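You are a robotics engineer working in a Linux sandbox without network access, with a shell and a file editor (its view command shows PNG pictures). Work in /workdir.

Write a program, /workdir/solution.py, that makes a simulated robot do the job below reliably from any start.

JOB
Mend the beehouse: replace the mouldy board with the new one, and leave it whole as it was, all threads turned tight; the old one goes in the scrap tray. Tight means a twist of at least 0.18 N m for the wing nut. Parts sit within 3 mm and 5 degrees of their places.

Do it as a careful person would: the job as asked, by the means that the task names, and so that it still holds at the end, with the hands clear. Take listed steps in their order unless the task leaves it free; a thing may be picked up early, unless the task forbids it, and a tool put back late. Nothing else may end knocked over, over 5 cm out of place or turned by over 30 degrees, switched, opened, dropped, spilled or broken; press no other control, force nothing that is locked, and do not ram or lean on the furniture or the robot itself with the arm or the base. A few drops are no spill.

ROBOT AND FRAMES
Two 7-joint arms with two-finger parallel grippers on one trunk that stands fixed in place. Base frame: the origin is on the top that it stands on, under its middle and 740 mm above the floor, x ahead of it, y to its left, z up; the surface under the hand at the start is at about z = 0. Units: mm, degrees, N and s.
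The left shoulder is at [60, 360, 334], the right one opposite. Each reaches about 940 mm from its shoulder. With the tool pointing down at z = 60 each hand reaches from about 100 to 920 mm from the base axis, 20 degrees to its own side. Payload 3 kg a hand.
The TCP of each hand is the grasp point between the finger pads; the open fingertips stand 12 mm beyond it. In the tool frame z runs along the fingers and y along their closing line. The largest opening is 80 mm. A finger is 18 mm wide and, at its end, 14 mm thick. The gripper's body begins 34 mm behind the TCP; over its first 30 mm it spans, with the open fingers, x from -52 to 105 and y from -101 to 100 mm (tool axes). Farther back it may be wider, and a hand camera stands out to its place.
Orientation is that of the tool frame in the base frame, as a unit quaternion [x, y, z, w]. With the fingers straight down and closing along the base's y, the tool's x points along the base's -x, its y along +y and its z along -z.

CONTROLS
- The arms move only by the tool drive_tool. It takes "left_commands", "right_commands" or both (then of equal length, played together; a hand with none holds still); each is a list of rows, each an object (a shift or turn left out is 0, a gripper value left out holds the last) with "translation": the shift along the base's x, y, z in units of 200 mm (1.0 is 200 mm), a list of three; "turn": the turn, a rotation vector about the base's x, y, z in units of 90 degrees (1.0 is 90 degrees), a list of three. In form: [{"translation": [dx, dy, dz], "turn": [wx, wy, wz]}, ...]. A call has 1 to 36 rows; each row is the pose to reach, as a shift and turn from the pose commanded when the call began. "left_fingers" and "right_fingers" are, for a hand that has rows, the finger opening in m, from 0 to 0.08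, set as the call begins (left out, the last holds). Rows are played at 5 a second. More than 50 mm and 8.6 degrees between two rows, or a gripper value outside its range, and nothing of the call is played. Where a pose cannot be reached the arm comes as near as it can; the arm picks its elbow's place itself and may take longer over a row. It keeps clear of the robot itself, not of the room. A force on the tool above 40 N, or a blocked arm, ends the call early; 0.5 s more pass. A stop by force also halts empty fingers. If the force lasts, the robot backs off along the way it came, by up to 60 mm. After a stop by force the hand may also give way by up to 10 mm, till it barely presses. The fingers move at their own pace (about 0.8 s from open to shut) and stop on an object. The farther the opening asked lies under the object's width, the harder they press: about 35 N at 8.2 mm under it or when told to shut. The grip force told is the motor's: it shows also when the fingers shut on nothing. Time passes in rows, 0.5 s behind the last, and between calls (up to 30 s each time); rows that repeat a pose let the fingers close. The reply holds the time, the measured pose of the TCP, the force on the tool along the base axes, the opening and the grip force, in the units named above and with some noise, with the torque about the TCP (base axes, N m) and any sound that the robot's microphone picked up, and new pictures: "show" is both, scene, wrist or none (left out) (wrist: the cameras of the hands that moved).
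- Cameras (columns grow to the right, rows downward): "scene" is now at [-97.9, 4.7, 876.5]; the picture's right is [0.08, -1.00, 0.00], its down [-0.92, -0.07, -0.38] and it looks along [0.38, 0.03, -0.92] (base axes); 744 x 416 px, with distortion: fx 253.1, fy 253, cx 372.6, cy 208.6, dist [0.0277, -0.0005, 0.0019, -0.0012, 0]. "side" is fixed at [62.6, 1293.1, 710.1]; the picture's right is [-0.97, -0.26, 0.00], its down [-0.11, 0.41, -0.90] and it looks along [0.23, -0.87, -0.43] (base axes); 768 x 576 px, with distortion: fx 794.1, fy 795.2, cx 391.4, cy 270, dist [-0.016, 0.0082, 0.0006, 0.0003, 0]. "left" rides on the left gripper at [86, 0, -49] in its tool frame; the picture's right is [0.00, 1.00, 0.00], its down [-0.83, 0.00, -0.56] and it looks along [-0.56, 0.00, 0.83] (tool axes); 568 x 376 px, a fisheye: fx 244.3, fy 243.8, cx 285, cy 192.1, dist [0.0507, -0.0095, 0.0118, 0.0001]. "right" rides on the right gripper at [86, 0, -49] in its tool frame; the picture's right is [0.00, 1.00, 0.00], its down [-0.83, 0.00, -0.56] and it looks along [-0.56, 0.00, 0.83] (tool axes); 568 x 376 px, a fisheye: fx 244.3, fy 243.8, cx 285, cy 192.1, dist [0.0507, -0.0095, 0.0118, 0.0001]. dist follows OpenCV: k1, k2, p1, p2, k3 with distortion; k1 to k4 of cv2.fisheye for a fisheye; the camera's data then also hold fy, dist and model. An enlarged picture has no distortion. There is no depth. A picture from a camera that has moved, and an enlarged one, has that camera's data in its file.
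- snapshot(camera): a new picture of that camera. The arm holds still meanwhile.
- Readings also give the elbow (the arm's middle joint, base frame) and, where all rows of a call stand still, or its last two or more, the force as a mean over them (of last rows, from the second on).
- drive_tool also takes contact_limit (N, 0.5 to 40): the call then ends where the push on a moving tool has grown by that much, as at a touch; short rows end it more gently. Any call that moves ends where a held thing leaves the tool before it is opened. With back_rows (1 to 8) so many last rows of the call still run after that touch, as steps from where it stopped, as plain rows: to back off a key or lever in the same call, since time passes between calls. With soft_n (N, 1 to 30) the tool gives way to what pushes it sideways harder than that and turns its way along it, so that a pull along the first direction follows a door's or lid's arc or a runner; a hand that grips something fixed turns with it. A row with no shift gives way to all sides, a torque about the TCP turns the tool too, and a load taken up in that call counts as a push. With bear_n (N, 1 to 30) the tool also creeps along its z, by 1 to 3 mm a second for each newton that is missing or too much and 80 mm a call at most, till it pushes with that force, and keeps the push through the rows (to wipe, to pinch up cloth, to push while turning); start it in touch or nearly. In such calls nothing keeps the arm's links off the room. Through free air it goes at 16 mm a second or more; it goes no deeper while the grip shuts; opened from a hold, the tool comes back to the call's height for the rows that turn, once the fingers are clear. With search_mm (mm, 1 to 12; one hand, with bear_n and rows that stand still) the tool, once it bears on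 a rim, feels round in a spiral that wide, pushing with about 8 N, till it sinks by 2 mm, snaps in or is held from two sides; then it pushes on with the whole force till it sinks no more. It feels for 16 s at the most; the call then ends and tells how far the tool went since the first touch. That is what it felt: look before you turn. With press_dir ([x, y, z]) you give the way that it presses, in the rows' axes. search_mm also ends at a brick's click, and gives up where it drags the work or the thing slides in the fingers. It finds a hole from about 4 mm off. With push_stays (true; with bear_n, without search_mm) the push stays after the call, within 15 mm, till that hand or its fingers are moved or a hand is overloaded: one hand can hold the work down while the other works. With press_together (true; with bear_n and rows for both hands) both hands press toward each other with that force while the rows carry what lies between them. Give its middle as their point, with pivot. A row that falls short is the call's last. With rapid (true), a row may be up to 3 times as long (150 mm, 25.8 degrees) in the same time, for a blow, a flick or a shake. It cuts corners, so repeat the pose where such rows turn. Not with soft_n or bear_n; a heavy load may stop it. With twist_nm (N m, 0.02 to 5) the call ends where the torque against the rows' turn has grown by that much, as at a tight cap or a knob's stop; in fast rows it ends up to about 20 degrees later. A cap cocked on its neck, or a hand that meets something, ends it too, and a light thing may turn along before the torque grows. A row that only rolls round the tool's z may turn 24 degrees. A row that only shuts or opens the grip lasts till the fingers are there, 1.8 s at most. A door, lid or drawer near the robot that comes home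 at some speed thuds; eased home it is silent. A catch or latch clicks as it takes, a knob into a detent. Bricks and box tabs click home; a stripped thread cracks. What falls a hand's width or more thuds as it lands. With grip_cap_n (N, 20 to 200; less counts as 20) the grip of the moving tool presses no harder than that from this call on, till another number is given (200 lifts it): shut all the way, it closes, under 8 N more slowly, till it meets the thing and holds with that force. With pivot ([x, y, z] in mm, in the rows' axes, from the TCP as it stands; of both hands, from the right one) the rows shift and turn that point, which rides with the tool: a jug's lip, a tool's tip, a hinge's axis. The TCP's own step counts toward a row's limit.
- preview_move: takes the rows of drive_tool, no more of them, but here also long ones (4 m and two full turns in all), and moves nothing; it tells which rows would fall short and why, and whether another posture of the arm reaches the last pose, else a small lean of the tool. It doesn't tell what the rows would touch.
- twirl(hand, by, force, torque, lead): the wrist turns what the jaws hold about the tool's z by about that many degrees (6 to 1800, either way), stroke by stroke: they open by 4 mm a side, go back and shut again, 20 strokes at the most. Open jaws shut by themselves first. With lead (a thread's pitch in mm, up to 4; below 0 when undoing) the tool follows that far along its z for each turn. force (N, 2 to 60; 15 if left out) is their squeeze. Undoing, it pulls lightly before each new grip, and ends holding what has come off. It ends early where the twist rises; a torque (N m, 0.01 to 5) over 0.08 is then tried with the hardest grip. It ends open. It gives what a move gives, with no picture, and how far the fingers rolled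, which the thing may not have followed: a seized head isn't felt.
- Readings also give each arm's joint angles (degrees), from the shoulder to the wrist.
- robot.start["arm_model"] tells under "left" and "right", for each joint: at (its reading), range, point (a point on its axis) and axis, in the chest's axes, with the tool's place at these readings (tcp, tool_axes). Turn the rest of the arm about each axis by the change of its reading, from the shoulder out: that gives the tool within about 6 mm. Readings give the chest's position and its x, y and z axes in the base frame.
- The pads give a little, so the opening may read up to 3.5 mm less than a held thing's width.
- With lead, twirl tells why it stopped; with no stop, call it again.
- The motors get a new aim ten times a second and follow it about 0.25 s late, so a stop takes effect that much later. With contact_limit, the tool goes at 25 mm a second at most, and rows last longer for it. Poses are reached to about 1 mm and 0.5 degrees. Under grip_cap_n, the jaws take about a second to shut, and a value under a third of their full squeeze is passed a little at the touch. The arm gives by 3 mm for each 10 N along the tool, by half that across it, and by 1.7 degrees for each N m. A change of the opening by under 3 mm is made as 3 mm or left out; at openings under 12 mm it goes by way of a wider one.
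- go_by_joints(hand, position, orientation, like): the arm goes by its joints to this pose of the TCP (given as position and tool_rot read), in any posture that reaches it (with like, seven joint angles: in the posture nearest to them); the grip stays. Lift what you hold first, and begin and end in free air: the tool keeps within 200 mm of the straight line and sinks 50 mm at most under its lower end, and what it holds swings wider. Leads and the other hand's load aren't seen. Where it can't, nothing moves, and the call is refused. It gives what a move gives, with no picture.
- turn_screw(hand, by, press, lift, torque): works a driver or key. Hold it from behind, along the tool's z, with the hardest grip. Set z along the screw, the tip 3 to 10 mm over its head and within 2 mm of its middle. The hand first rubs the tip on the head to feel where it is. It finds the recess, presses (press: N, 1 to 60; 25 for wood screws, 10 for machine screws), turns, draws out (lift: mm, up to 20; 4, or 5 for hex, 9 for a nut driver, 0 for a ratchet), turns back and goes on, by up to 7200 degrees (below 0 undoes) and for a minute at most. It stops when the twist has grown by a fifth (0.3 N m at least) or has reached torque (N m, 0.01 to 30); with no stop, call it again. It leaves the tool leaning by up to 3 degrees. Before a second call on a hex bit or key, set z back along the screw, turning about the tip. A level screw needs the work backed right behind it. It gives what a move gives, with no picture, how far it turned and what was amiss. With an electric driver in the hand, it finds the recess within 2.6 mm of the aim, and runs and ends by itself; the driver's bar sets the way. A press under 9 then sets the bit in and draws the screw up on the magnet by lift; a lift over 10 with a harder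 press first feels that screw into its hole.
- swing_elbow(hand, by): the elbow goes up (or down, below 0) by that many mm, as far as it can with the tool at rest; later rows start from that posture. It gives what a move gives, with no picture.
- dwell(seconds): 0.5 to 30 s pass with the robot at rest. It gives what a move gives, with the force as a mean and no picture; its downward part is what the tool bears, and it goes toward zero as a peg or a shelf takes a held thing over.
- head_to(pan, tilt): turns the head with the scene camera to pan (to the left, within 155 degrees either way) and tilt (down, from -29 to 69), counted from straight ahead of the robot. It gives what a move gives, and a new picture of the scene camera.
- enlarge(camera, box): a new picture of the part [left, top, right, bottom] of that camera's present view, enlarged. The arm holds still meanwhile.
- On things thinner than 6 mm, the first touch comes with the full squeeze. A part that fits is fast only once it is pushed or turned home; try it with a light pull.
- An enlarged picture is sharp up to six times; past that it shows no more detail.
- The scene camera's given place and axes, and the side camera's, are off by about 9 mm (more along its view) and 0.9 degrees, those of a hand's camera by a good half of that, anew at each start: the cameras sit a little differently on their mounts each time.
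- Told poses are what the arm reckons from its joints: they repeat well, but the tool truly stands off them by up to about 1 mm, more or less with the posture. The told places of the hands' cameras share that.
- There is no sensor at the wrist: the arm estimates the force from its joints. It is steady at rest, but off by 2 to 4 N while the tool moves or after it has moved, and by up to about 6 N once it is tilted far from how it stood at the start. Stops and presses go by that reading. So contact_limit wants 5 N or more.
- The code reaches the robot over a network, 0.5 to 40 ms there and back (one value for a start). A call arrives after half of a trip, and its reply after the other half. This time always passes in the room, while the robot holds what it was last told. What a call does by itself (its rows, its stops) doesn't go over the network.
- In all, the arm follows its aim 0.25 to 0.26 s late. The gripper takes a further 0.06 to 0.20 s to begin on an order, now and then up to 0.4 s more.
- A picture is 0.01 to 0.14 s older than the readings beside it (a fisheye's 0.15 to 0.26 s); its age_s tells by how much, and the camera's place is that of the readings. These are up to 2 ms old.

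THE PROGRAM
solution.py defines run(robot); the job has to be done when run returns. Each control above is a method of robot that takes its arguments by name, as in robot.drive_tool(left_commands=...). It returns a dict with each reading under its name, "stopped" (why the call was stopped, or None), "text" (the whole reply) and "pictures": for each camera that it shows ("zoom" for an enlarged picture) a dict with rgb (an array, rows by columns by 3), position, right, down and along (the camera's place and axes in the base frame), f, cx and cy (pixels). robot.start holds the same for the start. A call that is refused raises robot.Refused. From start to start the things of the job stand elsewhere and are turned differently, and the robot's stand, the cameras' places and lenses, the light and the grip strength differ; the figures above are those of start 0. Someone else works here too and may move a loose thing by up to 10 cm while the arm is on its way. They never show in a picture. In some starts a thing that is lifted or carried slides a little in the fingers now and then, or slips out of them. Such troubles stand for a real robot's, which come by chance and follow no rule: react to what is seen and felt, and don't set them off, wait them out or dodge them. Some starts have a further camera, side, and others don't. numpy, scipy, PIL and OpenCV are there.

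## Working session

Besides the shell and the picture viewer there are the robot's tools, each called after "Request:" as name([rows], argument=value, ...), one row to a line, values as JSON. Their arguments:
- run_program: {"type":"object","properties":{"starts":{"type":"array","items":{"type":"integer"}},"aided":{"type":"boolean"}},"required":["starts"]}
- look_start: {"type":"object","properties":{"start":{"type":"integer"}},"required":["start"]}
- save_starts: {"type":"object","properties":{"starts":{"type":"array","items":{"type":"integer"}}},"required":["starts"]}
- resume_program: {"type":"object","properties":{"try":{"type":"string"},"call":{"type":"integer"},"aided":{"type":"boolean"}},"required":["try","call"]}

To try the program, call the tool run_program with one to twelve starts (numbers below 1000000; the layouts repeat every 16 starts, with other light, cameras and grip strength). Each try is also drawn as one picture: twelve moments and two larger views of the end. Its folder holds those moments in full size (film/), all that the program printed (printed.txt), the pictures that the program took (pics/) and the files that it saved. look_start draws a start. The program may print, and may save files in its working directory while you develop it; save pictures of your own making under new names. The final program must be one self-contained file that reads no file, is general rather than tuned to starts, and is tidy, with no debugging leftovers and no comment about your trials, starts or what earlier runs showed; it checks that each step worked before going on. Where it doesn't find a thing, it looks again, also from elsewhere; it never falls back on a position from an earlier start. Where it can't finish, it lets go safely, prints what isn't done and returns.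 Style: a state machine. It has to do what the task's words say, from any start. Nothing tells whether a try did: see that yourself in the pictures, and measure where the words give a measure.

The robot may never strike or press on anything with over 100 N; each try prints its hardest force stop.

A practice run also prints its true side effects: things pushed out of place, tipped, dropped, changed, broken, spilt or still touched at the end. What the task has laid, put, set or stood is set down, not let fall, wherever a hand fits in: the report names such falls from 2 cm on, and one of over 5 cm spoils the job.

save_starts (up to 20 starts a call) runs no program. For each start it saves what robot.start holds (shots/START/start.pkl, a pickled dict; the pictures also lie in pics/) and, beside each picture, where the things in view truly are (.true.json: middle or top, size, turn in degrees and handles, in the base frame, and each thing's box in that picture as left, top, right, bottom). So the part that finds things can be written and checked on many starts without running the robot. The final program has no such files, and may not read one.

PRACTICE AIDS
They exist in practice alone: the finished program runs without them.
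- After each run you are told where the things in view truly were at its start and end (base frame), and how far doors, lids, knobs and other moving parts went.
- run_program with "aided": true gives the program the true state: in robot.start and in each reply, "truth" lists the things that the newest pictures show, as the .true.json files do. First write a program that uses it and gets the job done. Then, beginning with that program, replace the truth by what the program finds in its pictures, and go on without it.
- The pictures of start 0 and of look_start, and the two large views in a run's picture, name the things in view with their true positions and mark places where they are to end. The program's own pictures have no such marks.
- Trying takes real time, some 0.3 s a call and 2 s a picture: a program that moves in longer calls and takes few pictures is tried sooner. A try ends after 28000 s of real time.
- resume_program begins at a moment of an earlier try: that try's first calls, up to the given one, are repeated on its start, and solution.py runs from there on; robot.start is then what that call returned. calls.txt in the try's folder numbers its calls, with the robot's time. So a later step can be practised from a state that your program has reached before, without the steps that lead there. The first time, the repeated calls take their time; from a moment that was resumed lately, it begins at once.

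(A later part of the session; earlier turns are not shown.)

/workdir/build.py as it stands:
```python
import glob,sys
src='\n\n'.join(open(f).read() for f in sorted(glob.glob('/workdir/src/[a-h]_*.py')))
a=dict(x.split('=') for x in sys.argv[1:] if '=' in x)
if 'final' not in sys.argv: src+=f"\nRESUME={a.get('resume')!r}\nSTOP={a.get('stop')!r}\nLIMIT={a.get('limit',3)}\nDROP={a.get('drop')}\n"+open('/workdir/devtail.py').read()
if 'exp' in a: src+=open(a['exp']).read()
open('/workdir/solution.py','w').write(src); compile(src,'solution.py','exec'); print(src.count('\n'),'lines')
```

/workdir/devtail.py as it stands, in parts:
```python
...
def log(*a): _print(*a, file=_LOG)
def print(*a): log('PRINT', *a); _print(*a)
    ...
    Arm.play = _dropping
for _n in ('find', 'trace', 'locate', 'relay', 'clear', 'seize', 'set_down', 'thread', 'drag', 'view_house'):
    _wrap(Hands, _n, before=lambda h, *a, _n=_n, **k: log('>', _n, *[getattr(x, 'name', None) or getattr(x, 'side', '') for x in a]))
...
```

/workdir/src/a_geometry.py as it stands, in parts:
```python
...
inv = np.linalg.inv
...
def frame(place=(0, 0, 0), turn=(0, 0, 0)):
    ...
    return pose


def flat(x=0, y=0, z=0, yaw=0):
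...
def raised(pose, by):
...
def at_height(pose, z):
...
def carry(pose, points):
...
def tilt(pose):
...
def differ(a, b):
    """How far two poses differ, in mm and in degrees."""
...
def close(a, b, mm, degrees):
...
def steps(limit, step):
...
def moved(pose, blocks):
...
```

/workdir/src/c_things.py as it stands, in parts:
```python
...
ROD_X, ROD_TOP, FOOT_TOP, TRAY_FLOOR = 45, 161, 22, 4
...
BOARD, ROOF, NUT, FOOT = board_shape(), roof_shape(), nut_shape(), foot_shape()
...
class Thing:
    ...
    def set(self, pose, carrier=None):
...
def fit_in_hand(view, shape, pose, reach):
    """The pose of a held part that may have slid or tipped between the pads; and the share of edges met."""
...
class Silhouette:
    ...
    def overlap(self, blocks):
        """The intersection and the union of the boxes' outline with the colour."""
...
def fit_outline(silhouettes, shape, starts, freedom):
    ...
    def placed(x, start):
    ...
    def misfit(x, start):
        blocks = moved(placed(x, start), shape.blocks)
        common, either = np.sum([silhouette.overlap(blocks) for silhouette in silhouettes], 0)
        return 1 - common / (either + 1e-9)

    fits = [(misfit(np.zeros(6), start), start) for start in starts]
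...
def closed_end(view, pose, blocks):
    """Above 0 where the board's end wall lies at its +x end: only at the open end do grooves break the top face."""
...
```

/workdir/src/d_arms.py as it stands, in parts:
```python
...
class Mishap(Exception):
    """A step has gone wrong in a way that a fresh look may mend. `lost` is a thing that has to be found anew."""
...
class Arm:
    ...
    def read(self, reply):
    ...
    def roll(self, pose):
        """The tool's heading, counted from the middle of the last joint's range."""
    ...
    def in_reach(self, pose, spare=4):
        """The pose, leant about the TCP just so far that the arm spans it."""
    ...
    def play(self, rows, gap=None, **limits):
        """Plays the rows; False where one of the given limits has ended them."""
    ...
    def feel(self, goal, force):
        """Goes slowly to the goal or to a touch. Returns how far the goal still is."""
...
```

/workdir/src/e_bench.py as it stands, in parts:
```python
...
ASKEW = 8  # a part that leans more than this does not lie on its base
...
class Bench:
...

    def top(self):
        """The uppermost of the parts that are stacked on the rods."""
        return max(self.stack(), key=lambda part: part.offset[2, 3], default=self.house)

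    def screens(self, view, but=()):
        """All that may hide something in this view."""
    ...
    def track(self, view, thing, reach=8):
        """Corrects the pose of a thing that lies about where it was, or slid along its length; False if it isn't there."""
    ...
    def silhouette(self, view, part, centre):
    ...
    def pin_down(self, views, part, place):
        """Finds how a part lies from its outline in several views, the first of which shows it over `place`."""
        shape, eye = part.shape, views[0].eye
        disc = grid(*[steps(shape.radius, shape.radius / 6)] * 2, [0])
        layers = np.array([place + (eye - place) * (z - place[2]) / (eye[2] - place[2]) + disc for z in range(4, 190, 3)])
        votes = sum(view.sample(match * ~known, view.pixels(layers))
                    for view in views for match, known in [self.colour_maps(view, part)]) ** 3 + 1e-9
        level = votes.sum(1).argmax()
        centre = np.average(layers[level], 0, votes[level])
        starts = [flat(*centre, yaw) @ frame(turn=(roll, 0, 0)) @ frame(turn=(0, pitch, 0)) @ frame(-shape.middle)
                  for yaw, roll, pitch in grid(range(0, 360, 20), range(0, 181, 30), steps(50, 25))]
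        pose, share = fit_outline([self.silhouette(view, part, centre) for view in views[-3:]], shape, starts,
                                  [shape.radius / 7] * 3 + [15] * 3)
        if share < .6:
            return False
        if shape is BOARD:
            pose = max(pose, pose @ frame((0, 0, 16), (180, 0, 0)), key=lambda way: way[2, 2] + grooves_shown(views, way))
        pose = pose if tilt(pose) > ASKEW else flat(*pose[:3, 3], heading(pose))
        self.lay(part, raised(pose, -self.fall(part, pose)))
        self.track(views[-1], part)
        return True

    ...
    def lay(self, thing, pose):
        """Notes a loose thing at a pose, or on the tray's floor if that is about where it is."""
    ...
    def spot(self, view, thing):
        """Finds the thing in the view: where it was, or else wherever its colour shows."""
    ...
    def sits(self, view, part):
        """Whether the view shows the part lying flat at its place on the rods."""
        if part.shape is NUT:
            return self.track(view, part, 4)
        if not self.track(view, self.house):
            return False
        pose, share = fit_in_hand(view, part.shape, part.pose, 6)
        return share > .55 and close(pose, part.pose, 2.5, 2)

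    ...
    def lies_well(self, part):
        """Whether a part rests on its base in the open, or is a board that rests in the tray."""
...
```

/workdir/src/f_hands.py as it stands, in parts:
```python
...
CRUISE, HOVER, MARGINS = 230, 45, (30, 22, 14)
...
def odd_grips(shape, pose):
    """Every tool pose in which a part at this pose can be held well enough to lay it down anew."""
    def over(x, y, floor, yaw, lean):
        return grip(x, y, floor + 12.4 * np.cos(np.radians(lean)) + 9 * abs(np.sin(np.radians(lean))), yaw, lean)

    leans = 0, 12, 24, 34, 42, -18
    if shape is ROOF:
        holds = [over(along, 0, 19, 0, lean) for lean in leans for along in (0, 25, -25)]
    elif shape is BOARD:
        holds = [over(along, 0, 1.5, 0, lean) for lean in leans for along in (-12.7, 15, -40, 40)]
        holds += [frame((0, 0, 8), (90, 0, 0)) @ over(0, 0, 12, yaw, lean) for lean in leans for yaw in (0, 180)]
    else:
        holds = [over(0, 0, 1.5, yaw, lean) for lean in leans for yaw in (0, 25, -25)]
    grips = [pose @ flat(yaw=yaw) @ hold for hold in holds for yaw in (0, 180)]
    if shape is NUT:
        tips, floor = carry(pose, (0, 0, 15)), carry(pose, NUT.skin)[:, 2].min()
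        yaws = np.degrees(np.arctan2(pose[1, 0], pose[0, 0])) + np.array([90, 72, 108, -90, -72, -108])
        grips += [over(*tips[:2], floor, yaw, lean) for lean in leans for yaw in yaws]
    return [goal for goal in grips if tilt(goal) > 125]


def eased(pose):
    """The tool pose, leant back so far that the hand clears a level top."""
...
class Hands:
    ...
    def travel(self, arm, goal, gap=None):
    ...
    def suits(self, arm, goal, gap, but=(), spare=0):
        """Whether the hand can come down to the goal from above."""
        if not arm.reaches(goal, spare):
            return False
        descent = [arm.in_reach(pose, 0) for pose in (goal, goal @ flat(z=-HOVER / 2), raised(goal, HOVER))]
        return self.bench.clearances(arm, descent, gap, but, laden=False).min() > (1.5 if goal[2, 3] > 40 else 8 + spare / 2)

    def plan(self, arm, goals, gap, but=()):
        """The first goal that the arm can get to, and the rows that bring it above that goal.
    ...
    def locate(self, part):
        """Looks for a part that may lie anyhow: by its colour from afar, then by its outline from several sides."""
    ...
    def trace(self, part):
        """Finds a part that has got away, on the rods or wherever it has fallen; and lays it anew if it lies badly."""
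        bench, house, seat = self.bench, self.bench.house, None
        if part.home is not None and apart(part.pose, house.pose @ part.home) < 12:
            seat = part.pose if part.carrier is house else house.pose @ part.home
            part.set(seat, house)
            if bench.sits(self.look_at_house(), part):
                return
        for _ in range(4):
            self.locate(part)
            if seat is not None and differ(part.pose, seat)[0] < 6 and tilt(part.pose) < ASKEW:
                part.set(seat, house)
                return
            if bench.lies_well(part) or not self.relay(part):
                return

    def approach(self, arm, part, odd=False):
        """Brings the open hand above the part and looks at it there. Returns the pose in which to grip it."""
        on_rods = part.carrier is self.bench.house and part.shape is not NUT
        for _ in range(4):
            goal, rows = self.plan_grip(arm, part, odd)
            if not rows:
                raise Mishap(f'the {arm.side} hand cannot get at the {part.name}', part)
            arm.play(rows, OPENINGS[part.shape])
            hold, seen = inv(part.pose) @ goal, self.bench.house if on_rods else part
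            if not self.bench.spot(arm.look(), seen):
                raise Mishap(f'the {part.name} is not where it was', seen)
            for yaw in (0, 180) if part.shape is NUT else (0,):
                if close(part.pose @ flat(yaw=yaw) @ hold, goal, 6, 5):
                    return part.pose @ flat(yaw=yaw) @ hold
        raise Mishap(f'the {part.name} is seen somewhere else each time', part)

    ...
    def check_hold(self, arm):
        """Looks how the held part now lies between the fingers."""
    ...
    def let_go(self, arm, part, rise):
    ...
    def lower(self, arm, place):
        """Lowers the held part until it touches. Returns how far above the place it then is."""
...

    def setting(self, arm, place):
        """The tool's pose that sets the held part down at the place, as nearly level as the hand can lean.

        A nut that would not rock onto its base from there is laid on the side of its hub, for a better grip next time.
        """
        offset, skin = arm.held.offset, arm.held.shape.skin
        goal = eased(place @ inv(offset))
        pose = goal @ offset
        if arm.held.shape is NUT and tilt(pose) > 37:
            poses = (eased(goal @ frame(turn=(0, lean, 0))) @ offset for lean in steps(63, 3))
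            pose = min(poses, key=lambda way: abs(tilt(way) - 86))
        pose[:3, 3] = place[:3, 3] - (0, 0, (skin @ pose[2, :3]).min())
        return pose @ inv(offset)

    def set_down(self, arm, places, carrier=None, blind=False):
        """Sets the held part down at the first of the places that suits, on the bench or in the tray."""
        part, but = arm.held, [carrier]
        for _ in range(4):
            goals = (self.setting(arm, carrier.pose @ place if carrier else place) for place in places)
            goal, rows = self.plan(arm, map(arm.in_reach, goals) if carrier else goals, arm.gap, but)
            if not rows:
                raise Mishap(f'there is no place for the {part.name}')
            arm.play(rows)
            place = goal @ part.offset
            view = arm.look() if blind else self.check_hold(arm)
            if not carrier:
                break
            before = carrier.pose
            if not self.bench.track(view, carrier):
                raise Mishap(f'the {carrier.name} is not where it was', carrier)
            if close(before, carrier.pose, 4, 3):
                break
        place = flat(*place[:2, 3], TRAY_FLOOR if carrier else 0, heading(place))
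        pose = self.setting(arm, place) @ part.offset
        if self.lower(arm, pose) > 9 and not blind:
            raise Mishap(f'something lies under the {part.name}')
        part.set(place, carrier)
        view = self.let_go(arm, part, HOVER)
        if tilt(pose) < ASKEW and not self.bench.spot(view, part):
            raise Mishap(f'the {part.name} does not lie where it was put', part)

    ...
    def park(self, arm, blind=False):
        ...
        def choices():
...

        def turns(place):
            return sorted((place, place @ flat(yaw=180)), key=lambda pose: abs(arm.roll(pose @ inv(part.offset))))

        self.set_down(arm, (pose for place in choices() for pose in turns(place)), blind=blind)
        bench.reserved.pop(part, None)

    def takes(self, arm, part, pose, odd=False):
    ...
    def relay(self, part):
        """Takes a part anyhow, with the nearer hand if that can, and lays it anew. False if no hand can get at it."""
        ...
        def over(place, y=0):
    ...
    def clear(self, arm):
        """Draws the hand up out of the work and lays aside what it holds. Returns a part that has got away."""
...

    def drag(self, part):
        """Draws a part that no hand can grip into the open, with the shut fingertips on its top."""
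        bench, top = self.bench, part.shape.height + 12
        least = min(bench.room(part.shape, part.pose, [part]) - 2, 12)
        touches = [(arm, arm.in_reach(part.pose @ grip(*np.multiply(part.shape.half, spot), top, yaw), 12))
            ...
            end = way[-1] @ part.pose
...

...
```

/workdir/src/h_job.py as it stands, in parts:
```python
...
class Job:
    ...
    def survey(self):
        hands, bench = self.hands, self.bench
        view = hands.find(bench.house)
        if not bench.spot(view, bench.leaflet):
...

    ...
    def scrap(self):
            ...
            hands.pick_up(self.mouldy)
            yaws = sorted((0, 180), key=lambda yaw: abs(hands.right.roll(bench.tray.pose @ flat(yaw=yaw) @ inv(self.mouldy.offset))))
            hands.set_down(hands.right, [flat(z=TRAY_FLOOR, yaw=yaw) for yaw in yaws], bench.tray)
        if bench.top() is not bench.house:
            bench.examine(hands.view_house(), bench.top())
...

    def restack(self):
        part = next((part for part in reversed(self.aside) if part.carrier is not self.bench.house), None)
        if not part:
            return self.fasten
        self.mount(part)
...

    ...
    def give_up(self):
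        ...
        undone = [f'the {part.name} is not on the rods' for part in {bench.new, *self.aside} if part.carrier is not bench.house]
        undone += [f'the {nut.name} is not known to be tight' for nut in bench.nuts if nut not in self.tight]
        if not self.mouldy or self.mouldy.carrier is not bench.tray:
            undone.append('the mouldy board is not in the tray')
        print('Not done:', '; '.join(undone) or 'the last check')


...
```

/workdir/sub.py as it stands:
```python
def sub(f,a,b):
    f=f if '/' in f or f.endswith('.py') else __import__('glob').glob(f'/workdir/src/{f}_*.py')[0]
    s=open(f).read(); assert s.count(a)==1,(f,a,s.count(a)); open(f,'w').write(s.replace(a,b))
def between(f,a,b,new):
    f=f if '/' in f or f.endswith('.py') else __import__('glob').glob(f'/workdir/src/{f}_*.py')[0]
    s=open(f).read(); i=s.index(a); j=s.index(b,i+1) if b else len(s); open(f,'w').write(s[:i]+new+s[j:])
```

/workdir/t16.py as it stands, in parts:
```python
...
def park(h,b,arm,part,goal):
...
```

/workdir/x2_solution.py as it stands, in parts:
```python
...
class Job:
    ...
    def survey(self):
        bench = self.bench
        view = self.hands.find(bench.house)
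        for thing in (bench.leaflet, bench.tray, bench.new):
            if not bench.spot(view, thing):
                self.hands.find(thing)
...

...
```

```bash
cd /workdir; cat > e.py <<'E'
from sub import *
sub('c','''        blocks = moved(placed(x, start), shape.blocks)
        common, either = np.sum([silhouette.overlap(blocks) for silhouette in silhouettes], 0)
        return 1 - common / (either + 1e-9)
''','''        pose = placed(x, start)
        common, either = np.sum([silhouette.overlap(moved(pose, shape.blocks)) for silhouette in silhouettes], 0)
        return 1 - common / (either + 1e-9) + .01 * (1 - pose[2, 2])
''')
sub('f','''        holds = [over(along, 0, 1.5, 0, lean) for lean in leans for along in (-12.7, 15, -40, 40)]
        holds += [frame((0, 0, 8), (90, 0, 0)) @ over(0, 0, 12, yaw, lean) for lean in leans for yaw in (0, 180)]
''','''        holds = [over(along, 0, 1.5, 0, lean) for lean in leans for along in (-12.7, 15, -40, 40, -62, 62)]
        holds += [frame((0, 0, 8), (90, 0, 0)) @ over(0, 0, 12, yaw, lean) for lean in leans for yaw in (0, 180)]
        holds += [frame((0, 0, 16), (180, 0, 0)) @ over(62, 0, 1.5, 0, lean) for lean in (42, 34, 24)]
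''')
sub('f','for along in (0, 25, -25)]','for along in (0, 25, -25, 70, -70)]')
between('f','    def setting(self','    def set_down','''    def setting(self, arm, place):
        """The tool's pose that sets the held part down at the place, as nearly level as the hand can lean.

        Where it would not rock onto its base from there, it is readied for a better grip:
        a nut is laid on the side of its hub, and a board is stood on its end.
        """
        offset, shape = arm.held.offset, arm.held.shape
        goal = eased(place @ inv(offset))
        pose = goal @ offset
        if shape is NUT and tilt(pose) > 37:
            poses = (eased(goal @ frame(turn=(0, lean, 0))) @ offset for lean in steps(63, 3))
            pose = min(poses, key=lambda way: abs(tilt(way) - 86))
        elif tilt(pose) > 90:
            pose = max((place @ frame(turn=(0, way, 0)) for way in (90, -90)), key=lambda way: tilt(way @ inv(offset)))
        pose[:3, 3] += place[:3, 3] - carry(pose, shape.middle)
        return at_height(pose, place[2, 3] - (shape.skin @ pose[2, :3]).min()) @ inv(offset)

''')
E
python e.py; grep -n "def set_down" -A28 src/f_hands.py | tail -12; python - <<'E'
import re
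s=open('/workdir/runs/023_start29/log.txt').read()
print(s[s.index('DROP roof'):][:1800])
E
```

```text
328-                break
329-        place = flat(*place[:2, 3], TRAY_FLOOR if carrier else 0, heading(place))
330-        pose = self.setting(arm, place) @ part.offset
331-        if self.lower(arm, pose) > 9 and not blind:
332-            raise Mishap(f'something lies under the {part.name}')
333-        part.set(place, carrier)
334-        view = self.let_go(arm, part, HOVER)
335-        if tilt(pose) < ASKEW and not self.bench.spot(view, part):
336-            raise Mishap(f'the {part.name} does not lie where it was put', part)
337-
338-    def places(self, arm, part, margin):
339-        """Where this arm may lay a part so that the right hand can take it again, not in the way of the new board."""
DROP roof [305.4 42.8 209.1 22.5]
#118 230.8 r n3 [303.8 42.7 239.9] 23 F[2 -1 -0] T-0.13 g79.6 j[-18 -28 76 140 34 49 12]  
#119 231.8 r n2 [302.5 42.3 252.1] 23 F[1 -1 -0] T-0.07 g79.6 j[-16 -29 74 140 34 51 12]  
#120 233.7 r n2 [303.0 42.5 252.0] 23 F[1 -0 -2] T-0.07 g0.0 j[-16 -29 74 140 34 51 12]  
PRINT Mishap: dropped on purpose
== recover at call 120
> clear right
> trace roof
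> locate roof
#122 235.7 r n7 [330.5 85.7 330.1] 59 F[0 0 -0] T-0.03 g79.6 j[-41 -12 96 115 11 74 -8]  
   look 16 #123
   patches [322.  -36.3]
#125 238.7 r n10 [321.8 -36.5 150.2] -4 F[-1 -0 -0] T0.02 g79.6 j[-31 -21 88 151 37 35 29]  
   look 17 #126
   look 18 #127
#129 242.6 r n15 [322.5 -36.2 149.6] 96 F[0 -0 -1] T-0.12 g79.6 j[-17 -6 70 153 11 29 -53]  
   look 19 #130
   look 20 #131
#133 246.7 r n15 [322.1 -36.7 149.9] -164 F[0 -1 0] T0.01 g79.6 j[-3 -4 55 154 6 28 -150]  
   look 21 #134
   look 22 #135
   outline 3 [318.7 -33.2 32.2 173.9] tilt179 0.96
   outline 1 [319.2 -32.7 30.7 174.4] tilt179 0.95
   track roof True  [319.2 -32.7 30.7 174.4] err[0.3 0.5 0.7 0.4] tilt180
   PIN roof True [319.2 -32.7 30.7 174.4] tilt179 err[0.3 0.5 0.7 0.4] tilt180
> relay roof
== unstack at call 135
> view_house
#137 256.7 r n27 [221.3 65.9 210.0] 0 F[0 0 -1] T-0.13 g79.6 j[-14 -40 83 141 49 56 34]  
   look 23 #138
   track beehouse True 0.86 [233.9 119.6 0.0 0.0] err[-1.1 0.6 -70.0 0.0] tilt0
   end 2.24
   examine board 6 False [[0.53, -0.36, 0.0]]
> seize right board 6 
#140 259.6 r n7 [221.3 119.5 161.4] -0 F[0 0 -0] T-0.15 g68.7 j[-31 -40 102 132 53 52 36]  
   look 24 #141
   track beehouse True 0.81 [234.1 119.7 0.0 0.1] err[-0.9 0.7 -70.0 0.1] tilt0
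#142 261.1 r n2 [222.4 119.6 138.2] 0 F[0 0 -0] T-0.01 g68.7 j[-35 -41 106 132 56 51 34]  
#143 262.6 r n5 [221.2 119.9 115.5] 0 F[0 
```

```bash
cd /workdir; cat > e.py <<'E'
from sub import *
between('f','    def set_down','    def places','''    def bring(self, arm, places, tray=None):
        """Carries the held part to above the first of the places that suits, and returns that place."""
        for place in islice(places, 240):
            goal = self.setting(arm, place)
            rows = self.plan(arm, [arm.in_reach(goal) if tray else goal], arm.gap, [tray])[1]
            if rows:
                arm.play(rows)
                return place
        raise Mishap(f'there is no place for the {arm.held.name}')

    def set_down(self, arm, place, blind=False):
        """Lowers the held part to the place under it, lets go and looks how it has come to lie."""
        part = arm.held
        pose = self.setting(arm, place) @ part.offset
        if self.lower(arm, pose) > 9 and not blind:
            raise Mishap(f'something lies under the {part.name}')
        self.bench.lay(part, pose if tilt(pose) > 80 else place)
        view = self.let_go(arm, part, HOVER)
        if not close(pose, part.pose, 10, ASKEW) or not self.bench.spot(view, part):
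            self.locate(part)

    def discard(self):
        """Lays what the right hand holds in the tray."""
        arm, tray = self.right, self.bench.tray
        for _ in range(4):
            before = tray.pose
            place = self.bring(arm, self.turns(arm, raised(before, TRAY_FLOOR)), tray)
            if not self.bench.track(self.check_hold(arm), tray):
                break
            if close(before, tray.pose, 4, 3):
                return self.set_down(arm, tray.pose @ inv(before) @ place)
        raise Mishap('the scrap tray is not where it was', tray)

    def turns(self, arm, place):
        """The place either way round, first as it suits the wrist better."""
        return sorted((place, place @ flat(yaw=180)), key=lambda pose: abs(arm.roll(pose @ inv(arm.held.offset))))

''')
sub('f','''        def turns(place):
            return sorted((place, place @ flat(yaw=180)), key=lambda pose: abs(arm.roll(pose @ inv(part.offset))))

        self.set_down(arm, (pose for place in choices() for pose in turns(place)), blind=blind)
        bench.reserved.pop(part, None)
''','''        place = self.bring(arm, (pose for choice in choices() for pose in self.turns(arm, choice)))
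        if not blind:
            self.check_hold(arm)
        bench.reserved.pop(part, None)
        self.set_down(arm, place, blind)
''')
between('f','''        for _ in range(4):
            self.locate(part)''','    def approach','''        self.locate(part)
        if seat is not None and differ(part.pose, seat)[0] < 6 and tilt(part.pose) < ASKEW:
            part.set(seat, house)
            return
        for _ in range(4):
            if bench.lies_well(part) or not self.relay(part):
                return

''')
sub('f','> (1.5 if goal[2, 3] > 40 else 8 + spare / 2)','> (1.5 if goal[2, 3] > 40 else 4 + .75 * spare)')
sub('f','''    def drag(self, part):''','''    def withdraw(self):
        """Lets go of what is held, at worst on whatever lies under it, and takes both hands out of the way."""
        for arm in (self.right, self.left):
            with suppress(Mishap, arm.robot.Refused):
                self.clear(arm)
            with suppress(Mishap, arm.robot.Refused):
                if arm.held:
                    arm.feel(at_height(arm.aim, 0), 7)
                    arm.held.set(arm.held.pose)
                    self.let_go(arm, arm.held, HOVER)
                self.travel(arm, arm.rest)

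    def drag(self, part):''')
sub('e','steps(50, 25))]','(-50, -25, 0, 25, 50, 90))]')
sub('e','''        """Whether the view shows the part lying flat at its place on the rods."""''','''        """Whether the view shows the part lying flat on the rods. Notes it if a board lies the other way round."""''')
sub('e','''        pose, share = fit_in_hand(view, part.shape, part.pose, 6)
''','''        if part.shape is BOARD and closed_end(view, part.pose, self.screens(view)) < -.5:
            part.offset = part.offset @ flat(yaw=180)
        pose, share = fit_in_hand(view, part.shape, part.pose, 6)
''')
sub('e','''    def top(self):''','''    def in_place(self, part):
        return part.carrier is self.house and close(part.offset, part.home, 3, 5)

    def top(self):''')
sub('h','''            yaws = sorted((0, 180), key=lambda yaw: abs(hands.right.roll(bench.tray.pose @ flat(yaw=yaw) @ inv(self.mouldy.offset))))
            hands.set_down(hands.right, [flat(z=TRAY_FLOOR, yaw=yaw) for yaw in yaws], bench.tray)
''','''            hands.discard()
            return self.scrap
''')
sub('h','if part.carrier is not self.bench.house), None)\n        if not part:\n            return self.fasten','if not self.bench.in_place(part)), None)\n        if not part:\n            return self.fasten')
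between('h','''        hands, bench = self.hands, self.bench
        for arm in (hands.right''','''        undone += [f'the {nut''','''        bench = self.bench
        self.hands.withdraw()
        undone = [f'the {part.name} is not in its place' for part in self.aside if not bench.in_place(part)]
''')
sub('h','''        if not self.mouldy or self.mouldy.carrier is not bench.tray:
            undone.append('the mouldy board is not in the tray')
''','''        if not self.mouldy:
            undone.append('the mouldy board is not replaced')
        elif self.mouldy.carrier is not bench.tray:
            undone.append('the mouldy board is not in the tray')
''')
sub('devtail.py',"'set_down', ","'bring', 'set_down', ")
E
python e.py; sed -n '/def inspect/,/def recover/p;/def scrap/,/def restack/p' src/h_job.py; cat t17.py
```

```text
    def scrap(self):
        hands, bench = self.hands, self.bench
        if self.mouldy.carrier is not bench.tray:
            hands.pick_up(self.mouldy)
            hands.discard()
            return self.scrap
        if bench.top() is not bench.house:
            bench.examine(hands.view_house(), bench.top())
        return self.restack

    def restack(self):
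    def inspect(self):
        if self.mouldy:
            self.hands.find(self.mouldy)
            if self.mouldy.carrier is not self.bench.tray:
                return self.scrap
        self.hands.use(self.hands.right)
        self.hands.travel(self.hands.right, self.hands.right.rest)
        print('Done.')

    def recover(self):
from t16 import *
import sys
def sim(n,seed=None,nb=2):
    t=time.time(); J,b,h=setup(n); s=f'{n}: '
    if seed is not None:
        r=np.random.default_rng(seed*16+n); p=b.tray.pose
        for _ in range(50):
            q=frame((*r.uniform(-70,70,2),0))@p
            if b.room(TRAY,q,[b.tray])>15: b.tray.set(q); break
    parts=[b.roof,b.boards[5],b.boards[4]]+b.nuts
    g,rows=h.plan_grip(h.right,b.new)
    if rows: s+='direct'
    else:
        h.reserve([b.new]+parts)
        for arm in(h.left,h.right):
            g,rows=h.plan_grip(arm,b.new,True)
            if rows: s+=f'{arm.side}->'+park(h,b,arm,b.new,g); break
        else: s+='stuck'
    h.reserve(parts)
    for part in b.nuts+[b.roof]+b.boards[::-1][:nb]:
        if part.shape is NUT: part.offset=part.offset@flat(yaw=90)
        g,rows=h.plan_grip(h.right,part)
        s+=' '+(park(h,b,h.right,part,g) if rows else 'NOGRIP')
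    L=[p for p in b.nuts+[b.roof]+b.boards[::-1][:nb] if p.offset is not None]
    bad=[p.name for p in L if not h.takes(h.right,p,p.pose)]
    return J,b,h,s+f' {bad or ""} m{min(b.room(p.shape,p.pose,[p]) for p in L):.0f} {time.time()-t:.0f}s'
if __name__=='__main__':
    for n in range(16):
        J,b,h,s=sim(n,eval(sys.argv[1]),int(sys.argv[2])); print(s.replace(',0)',')'))
    J,b,h,s=sim(9,None,2); b.boards[3].set(at_height(b.tray.pose,4),b.tray)
    h.draw=lambda arm,part,goal,rows,shift:f'drag {arm.side} {P(goal)} {shift}'
    t=time.time(); print(h.drag(b.new),time.time()-t)
```

```bash
cd /workdir; cat > e.py <<'E'
from sub import *
sub('h','''        if bench.top() is not bench.house:
            bench.examine''','''        if bench.top().shape is BOARD and not bench.top().colours:
            bench.examine''')
E
python e.py; cat t16.py | cut -c1-260
```

```text
from off import *
LF={0:(600,98,-88),1:(583,154,-90),2:(577,0,-88),3:(604,224,-91),4:(572,89,-79),5:(570,48,-84),6:(504,89,-89),7:(577,78,-85),8:(555,70,-84),9:(528,94,-74),10:(611,217,-102),11:(596,206,-94),12:(585,155,-74),13:(589,198,-92),14:(549,165,-85),15:(571,181,-101)}
LY={0:((208,-84,-75),(267,373,-178),(285,170)),1:((295,-125,-122),(359,345,76),(235,170)),2:((204,-145,-94),(319,343,-78),(285,120)),3:((278,-190,-58),(279,360,136),(285,120)),4:((211,-167,-107),(218,496,-48),(285,120)),5:((257,-72,-75),(354,325,56),(285,170))
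class R:
    def __init__(s,n): s.start=pickle.load(open(f'shots/{n}/start.pkl','rb'))
    def preview_move(s,**k): return {'text':''}
    class Refused(Exception): pass
    def go_by_joints(s,**k): raise s.Refused()
def setup(n):
    J=Job(R(n)); b,h=J.bench,J.hands; t,w,H=LY[n]; F=lambda p:flat(p[0],p[1],0,p[2]+90)
    b.tray.set(F(t)); b.new.set(F(w)); b.house.set(flat(*H)); b.leaflet.set(F(LF[n])); b.bare[:]=True
    for a in(h.left,h.right): a.aim=a.pose=a.rest; a.tone=0
    return J,b,h
P=lambda p:f'({p[0,3]:.0f},{p[1,3]:.0f},{heading(p):.0f},{np.degrees(np.arccos(np.clip(abs(p[2,2]),0,1))):.0f})'
def park(h,b,arm,part,goal):
    arm.held=part; p0=part.pose; arm.aim=arm.pose=goal; part.set(p0,arm); arm.gap=girth(part,goal)-1; arm.aim=arm.pose=arm.in_reach(at_height(goal,215))
    out=[]
    def sd(arm,places,c=None,blind=0):
        g,rows=h.plan(arm,(h.setting(arm,p) for p in places),arm.gap); out.append(g)
    h.set_down=sd; h.park(arm); g=out[0]
    if g is None: arm.held=None; part.offset=None; return 'NONE'
    part.set(g@part.offset); arm.held=None; arm.aim=arm.pose=arm.rest; return P(part.pose)
if __name__=='__main__':
  for n in range(16):
    t=time.time(); J,b,h=setup(n); s=f'{n}: '
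    g,rows=h.plan_grip(h.right,b.new)
    if rows: s+='direct '+P(g)
    else:
        for arm in(h.left,h.right):
            g,rows=h.plan_grip(arm,b.new,True)
            if rows: s+=f'{arm.side} {P(g)} -> '+park(h,b,arm,b.new,g); break
        else:
            h.draw=lambda arm,part,goal,rows,shift:(part.set(frame(shift)@part.pose),f'drag {arm.side} {P(goal)} {shift}')[1]
            try: s+=h.drag(b.new)
            except Mishap as e: s+=str(e)
    for part in b.nuts+[b.roof,b.boards[5],b.boards[4]]:
        if part.shape is NUT: part.offset=part.offset@flat(yaw=90)
        g,rows=h.plan_grip(h.right,part)
        s+=' '+(park(h,b,h.right,part,g) if rows else 'NOGRIP')
    m=b.boards[3]; g,rows=h.plan_grip(h.right,m); arm=h.right
    if rows:
        arm.held=m; arm.aim=arm.pose=g; m.set(m.pose,arm); arm.aim=arm.pose=at_height(g,200); arm.gap=57.4
        yaws=sorted((0,180),key=lambda yaw:abs(arm.roll(b.tray.pose@flat(yaw=yaw)@inv(m.offset))))
        g,rows=h.plan(arm,(arm.in_reach(b.tray.pose@flat(z=4,yaw=y)@inv(m.offset)) for y in yaws),arm.gap,[b.tray]); s+=' tray '+(P(g) if rows else 'NONE')
    else: s+=' NOGRIP mouldy'
    print(s,round(time.time()-t,1))
```

```bash
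cd /workdir; cat > e.py <<'E'
from sub import *
between('t16.py','    out=[]\n','    if g is None','''    out=[None]
    arm.play=lambda *a,**k:None; h.check_hold=lambda arm:None
    h.set_down=lambda arm,place,blind=0:out.append(h.setting(arm,place))
    with suppress(Mishap): h.park(arm)
    g=out[-1]
''')
sub('t16.py','a.tone=0','a.tone=1')
E
python e.py; time python t17.py None 2 | cut -c1-200
```

```text
0: direct (300,55,90) (435,-170,15) (420,-5,90) (315,-200,15) (390,-335,-30)  m29 11s
1: direct (285,10,60) (420,220,-30) (405,25,90) (360,-335,-30) (465,-200,60)  m30 12s
2: direct (270,-35,90) (435,295,150) (390,-65,90) (375,-245,30) (495,-305,30)  m30 10s
3: direct (150,-65,180) (255,-50,180) (405,295,75) (420,-20,75) (540,-80,30)  m29 13s
4: left->(300,-35,-60) (390,295,0) (420,-5,0) (285,295,90) (420,-155,60) (360,-305,15)  m27 17s
5: left->(390,325,15) (270,55,90) (405,-20,15) (360,-185,15) (375,-335,-30) (510,-290,90)  m27 12s
6: direct (360,-50,0) (315,-185,105) (270,-50,90) (510,-230,75) (585,-335,30)  m23 12s
7: left->(270,25,90) (285,-110,105) (360,-20,165) (330,325,165) (405,-335,15) (540,-245,90)  m31 17s
8: left->(375,325,15) (405,55,0) (390,-50,0) (285,-5,90) (420,-215,90) (510,-335,15)  m30 14s
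9: stuck (495,-350,135) (630,-305,-15) (270,-95,90) (390,-80,75) (555,-230,90) ['near wing nut'] m18 18s
10: left->(435,295,-105) (420,-5,0) (150,-65,180) (285,295,90) (300,-35,45) (420,-140,150)  m28 14s
11: left->(285,55,-105) (150,100,180) (435,130,0) (375,-335,-0) (480,-110,105) (615,-170,45)  m30 13s
12: left->(285,55,-105) (150,100,180) (435,-260,120) (435,40,105) (390,-140,120) (525,-155,120)  m31 14s
13: direct (150,-65,180) (510,-335,-15) (375,-305,-15) (375,-5,180) (540,-125,60)  m30 9s
14: left->(285,55,-105) (150,100,180) (390,55,-15) (420,-170,75) (375,-335,-30) (525,-305,105)  m28 12s
15: left->(405,325,90) (150,-65,180) (390,-245,75) (285,295,90) (270,-35,90) (615,-215,45)  m25 18s
drag right (156,211,122,0) [90. 30.  0.] 3.2525434494018555
real	3m56.448s
user	3m55.413s
sys	0m0.369s
```

```bash
cd /workdir
python build.py limit=6 && python -c "import ast;ast.parse(open('solution.py').read())"
```

```text
1901 lines
```

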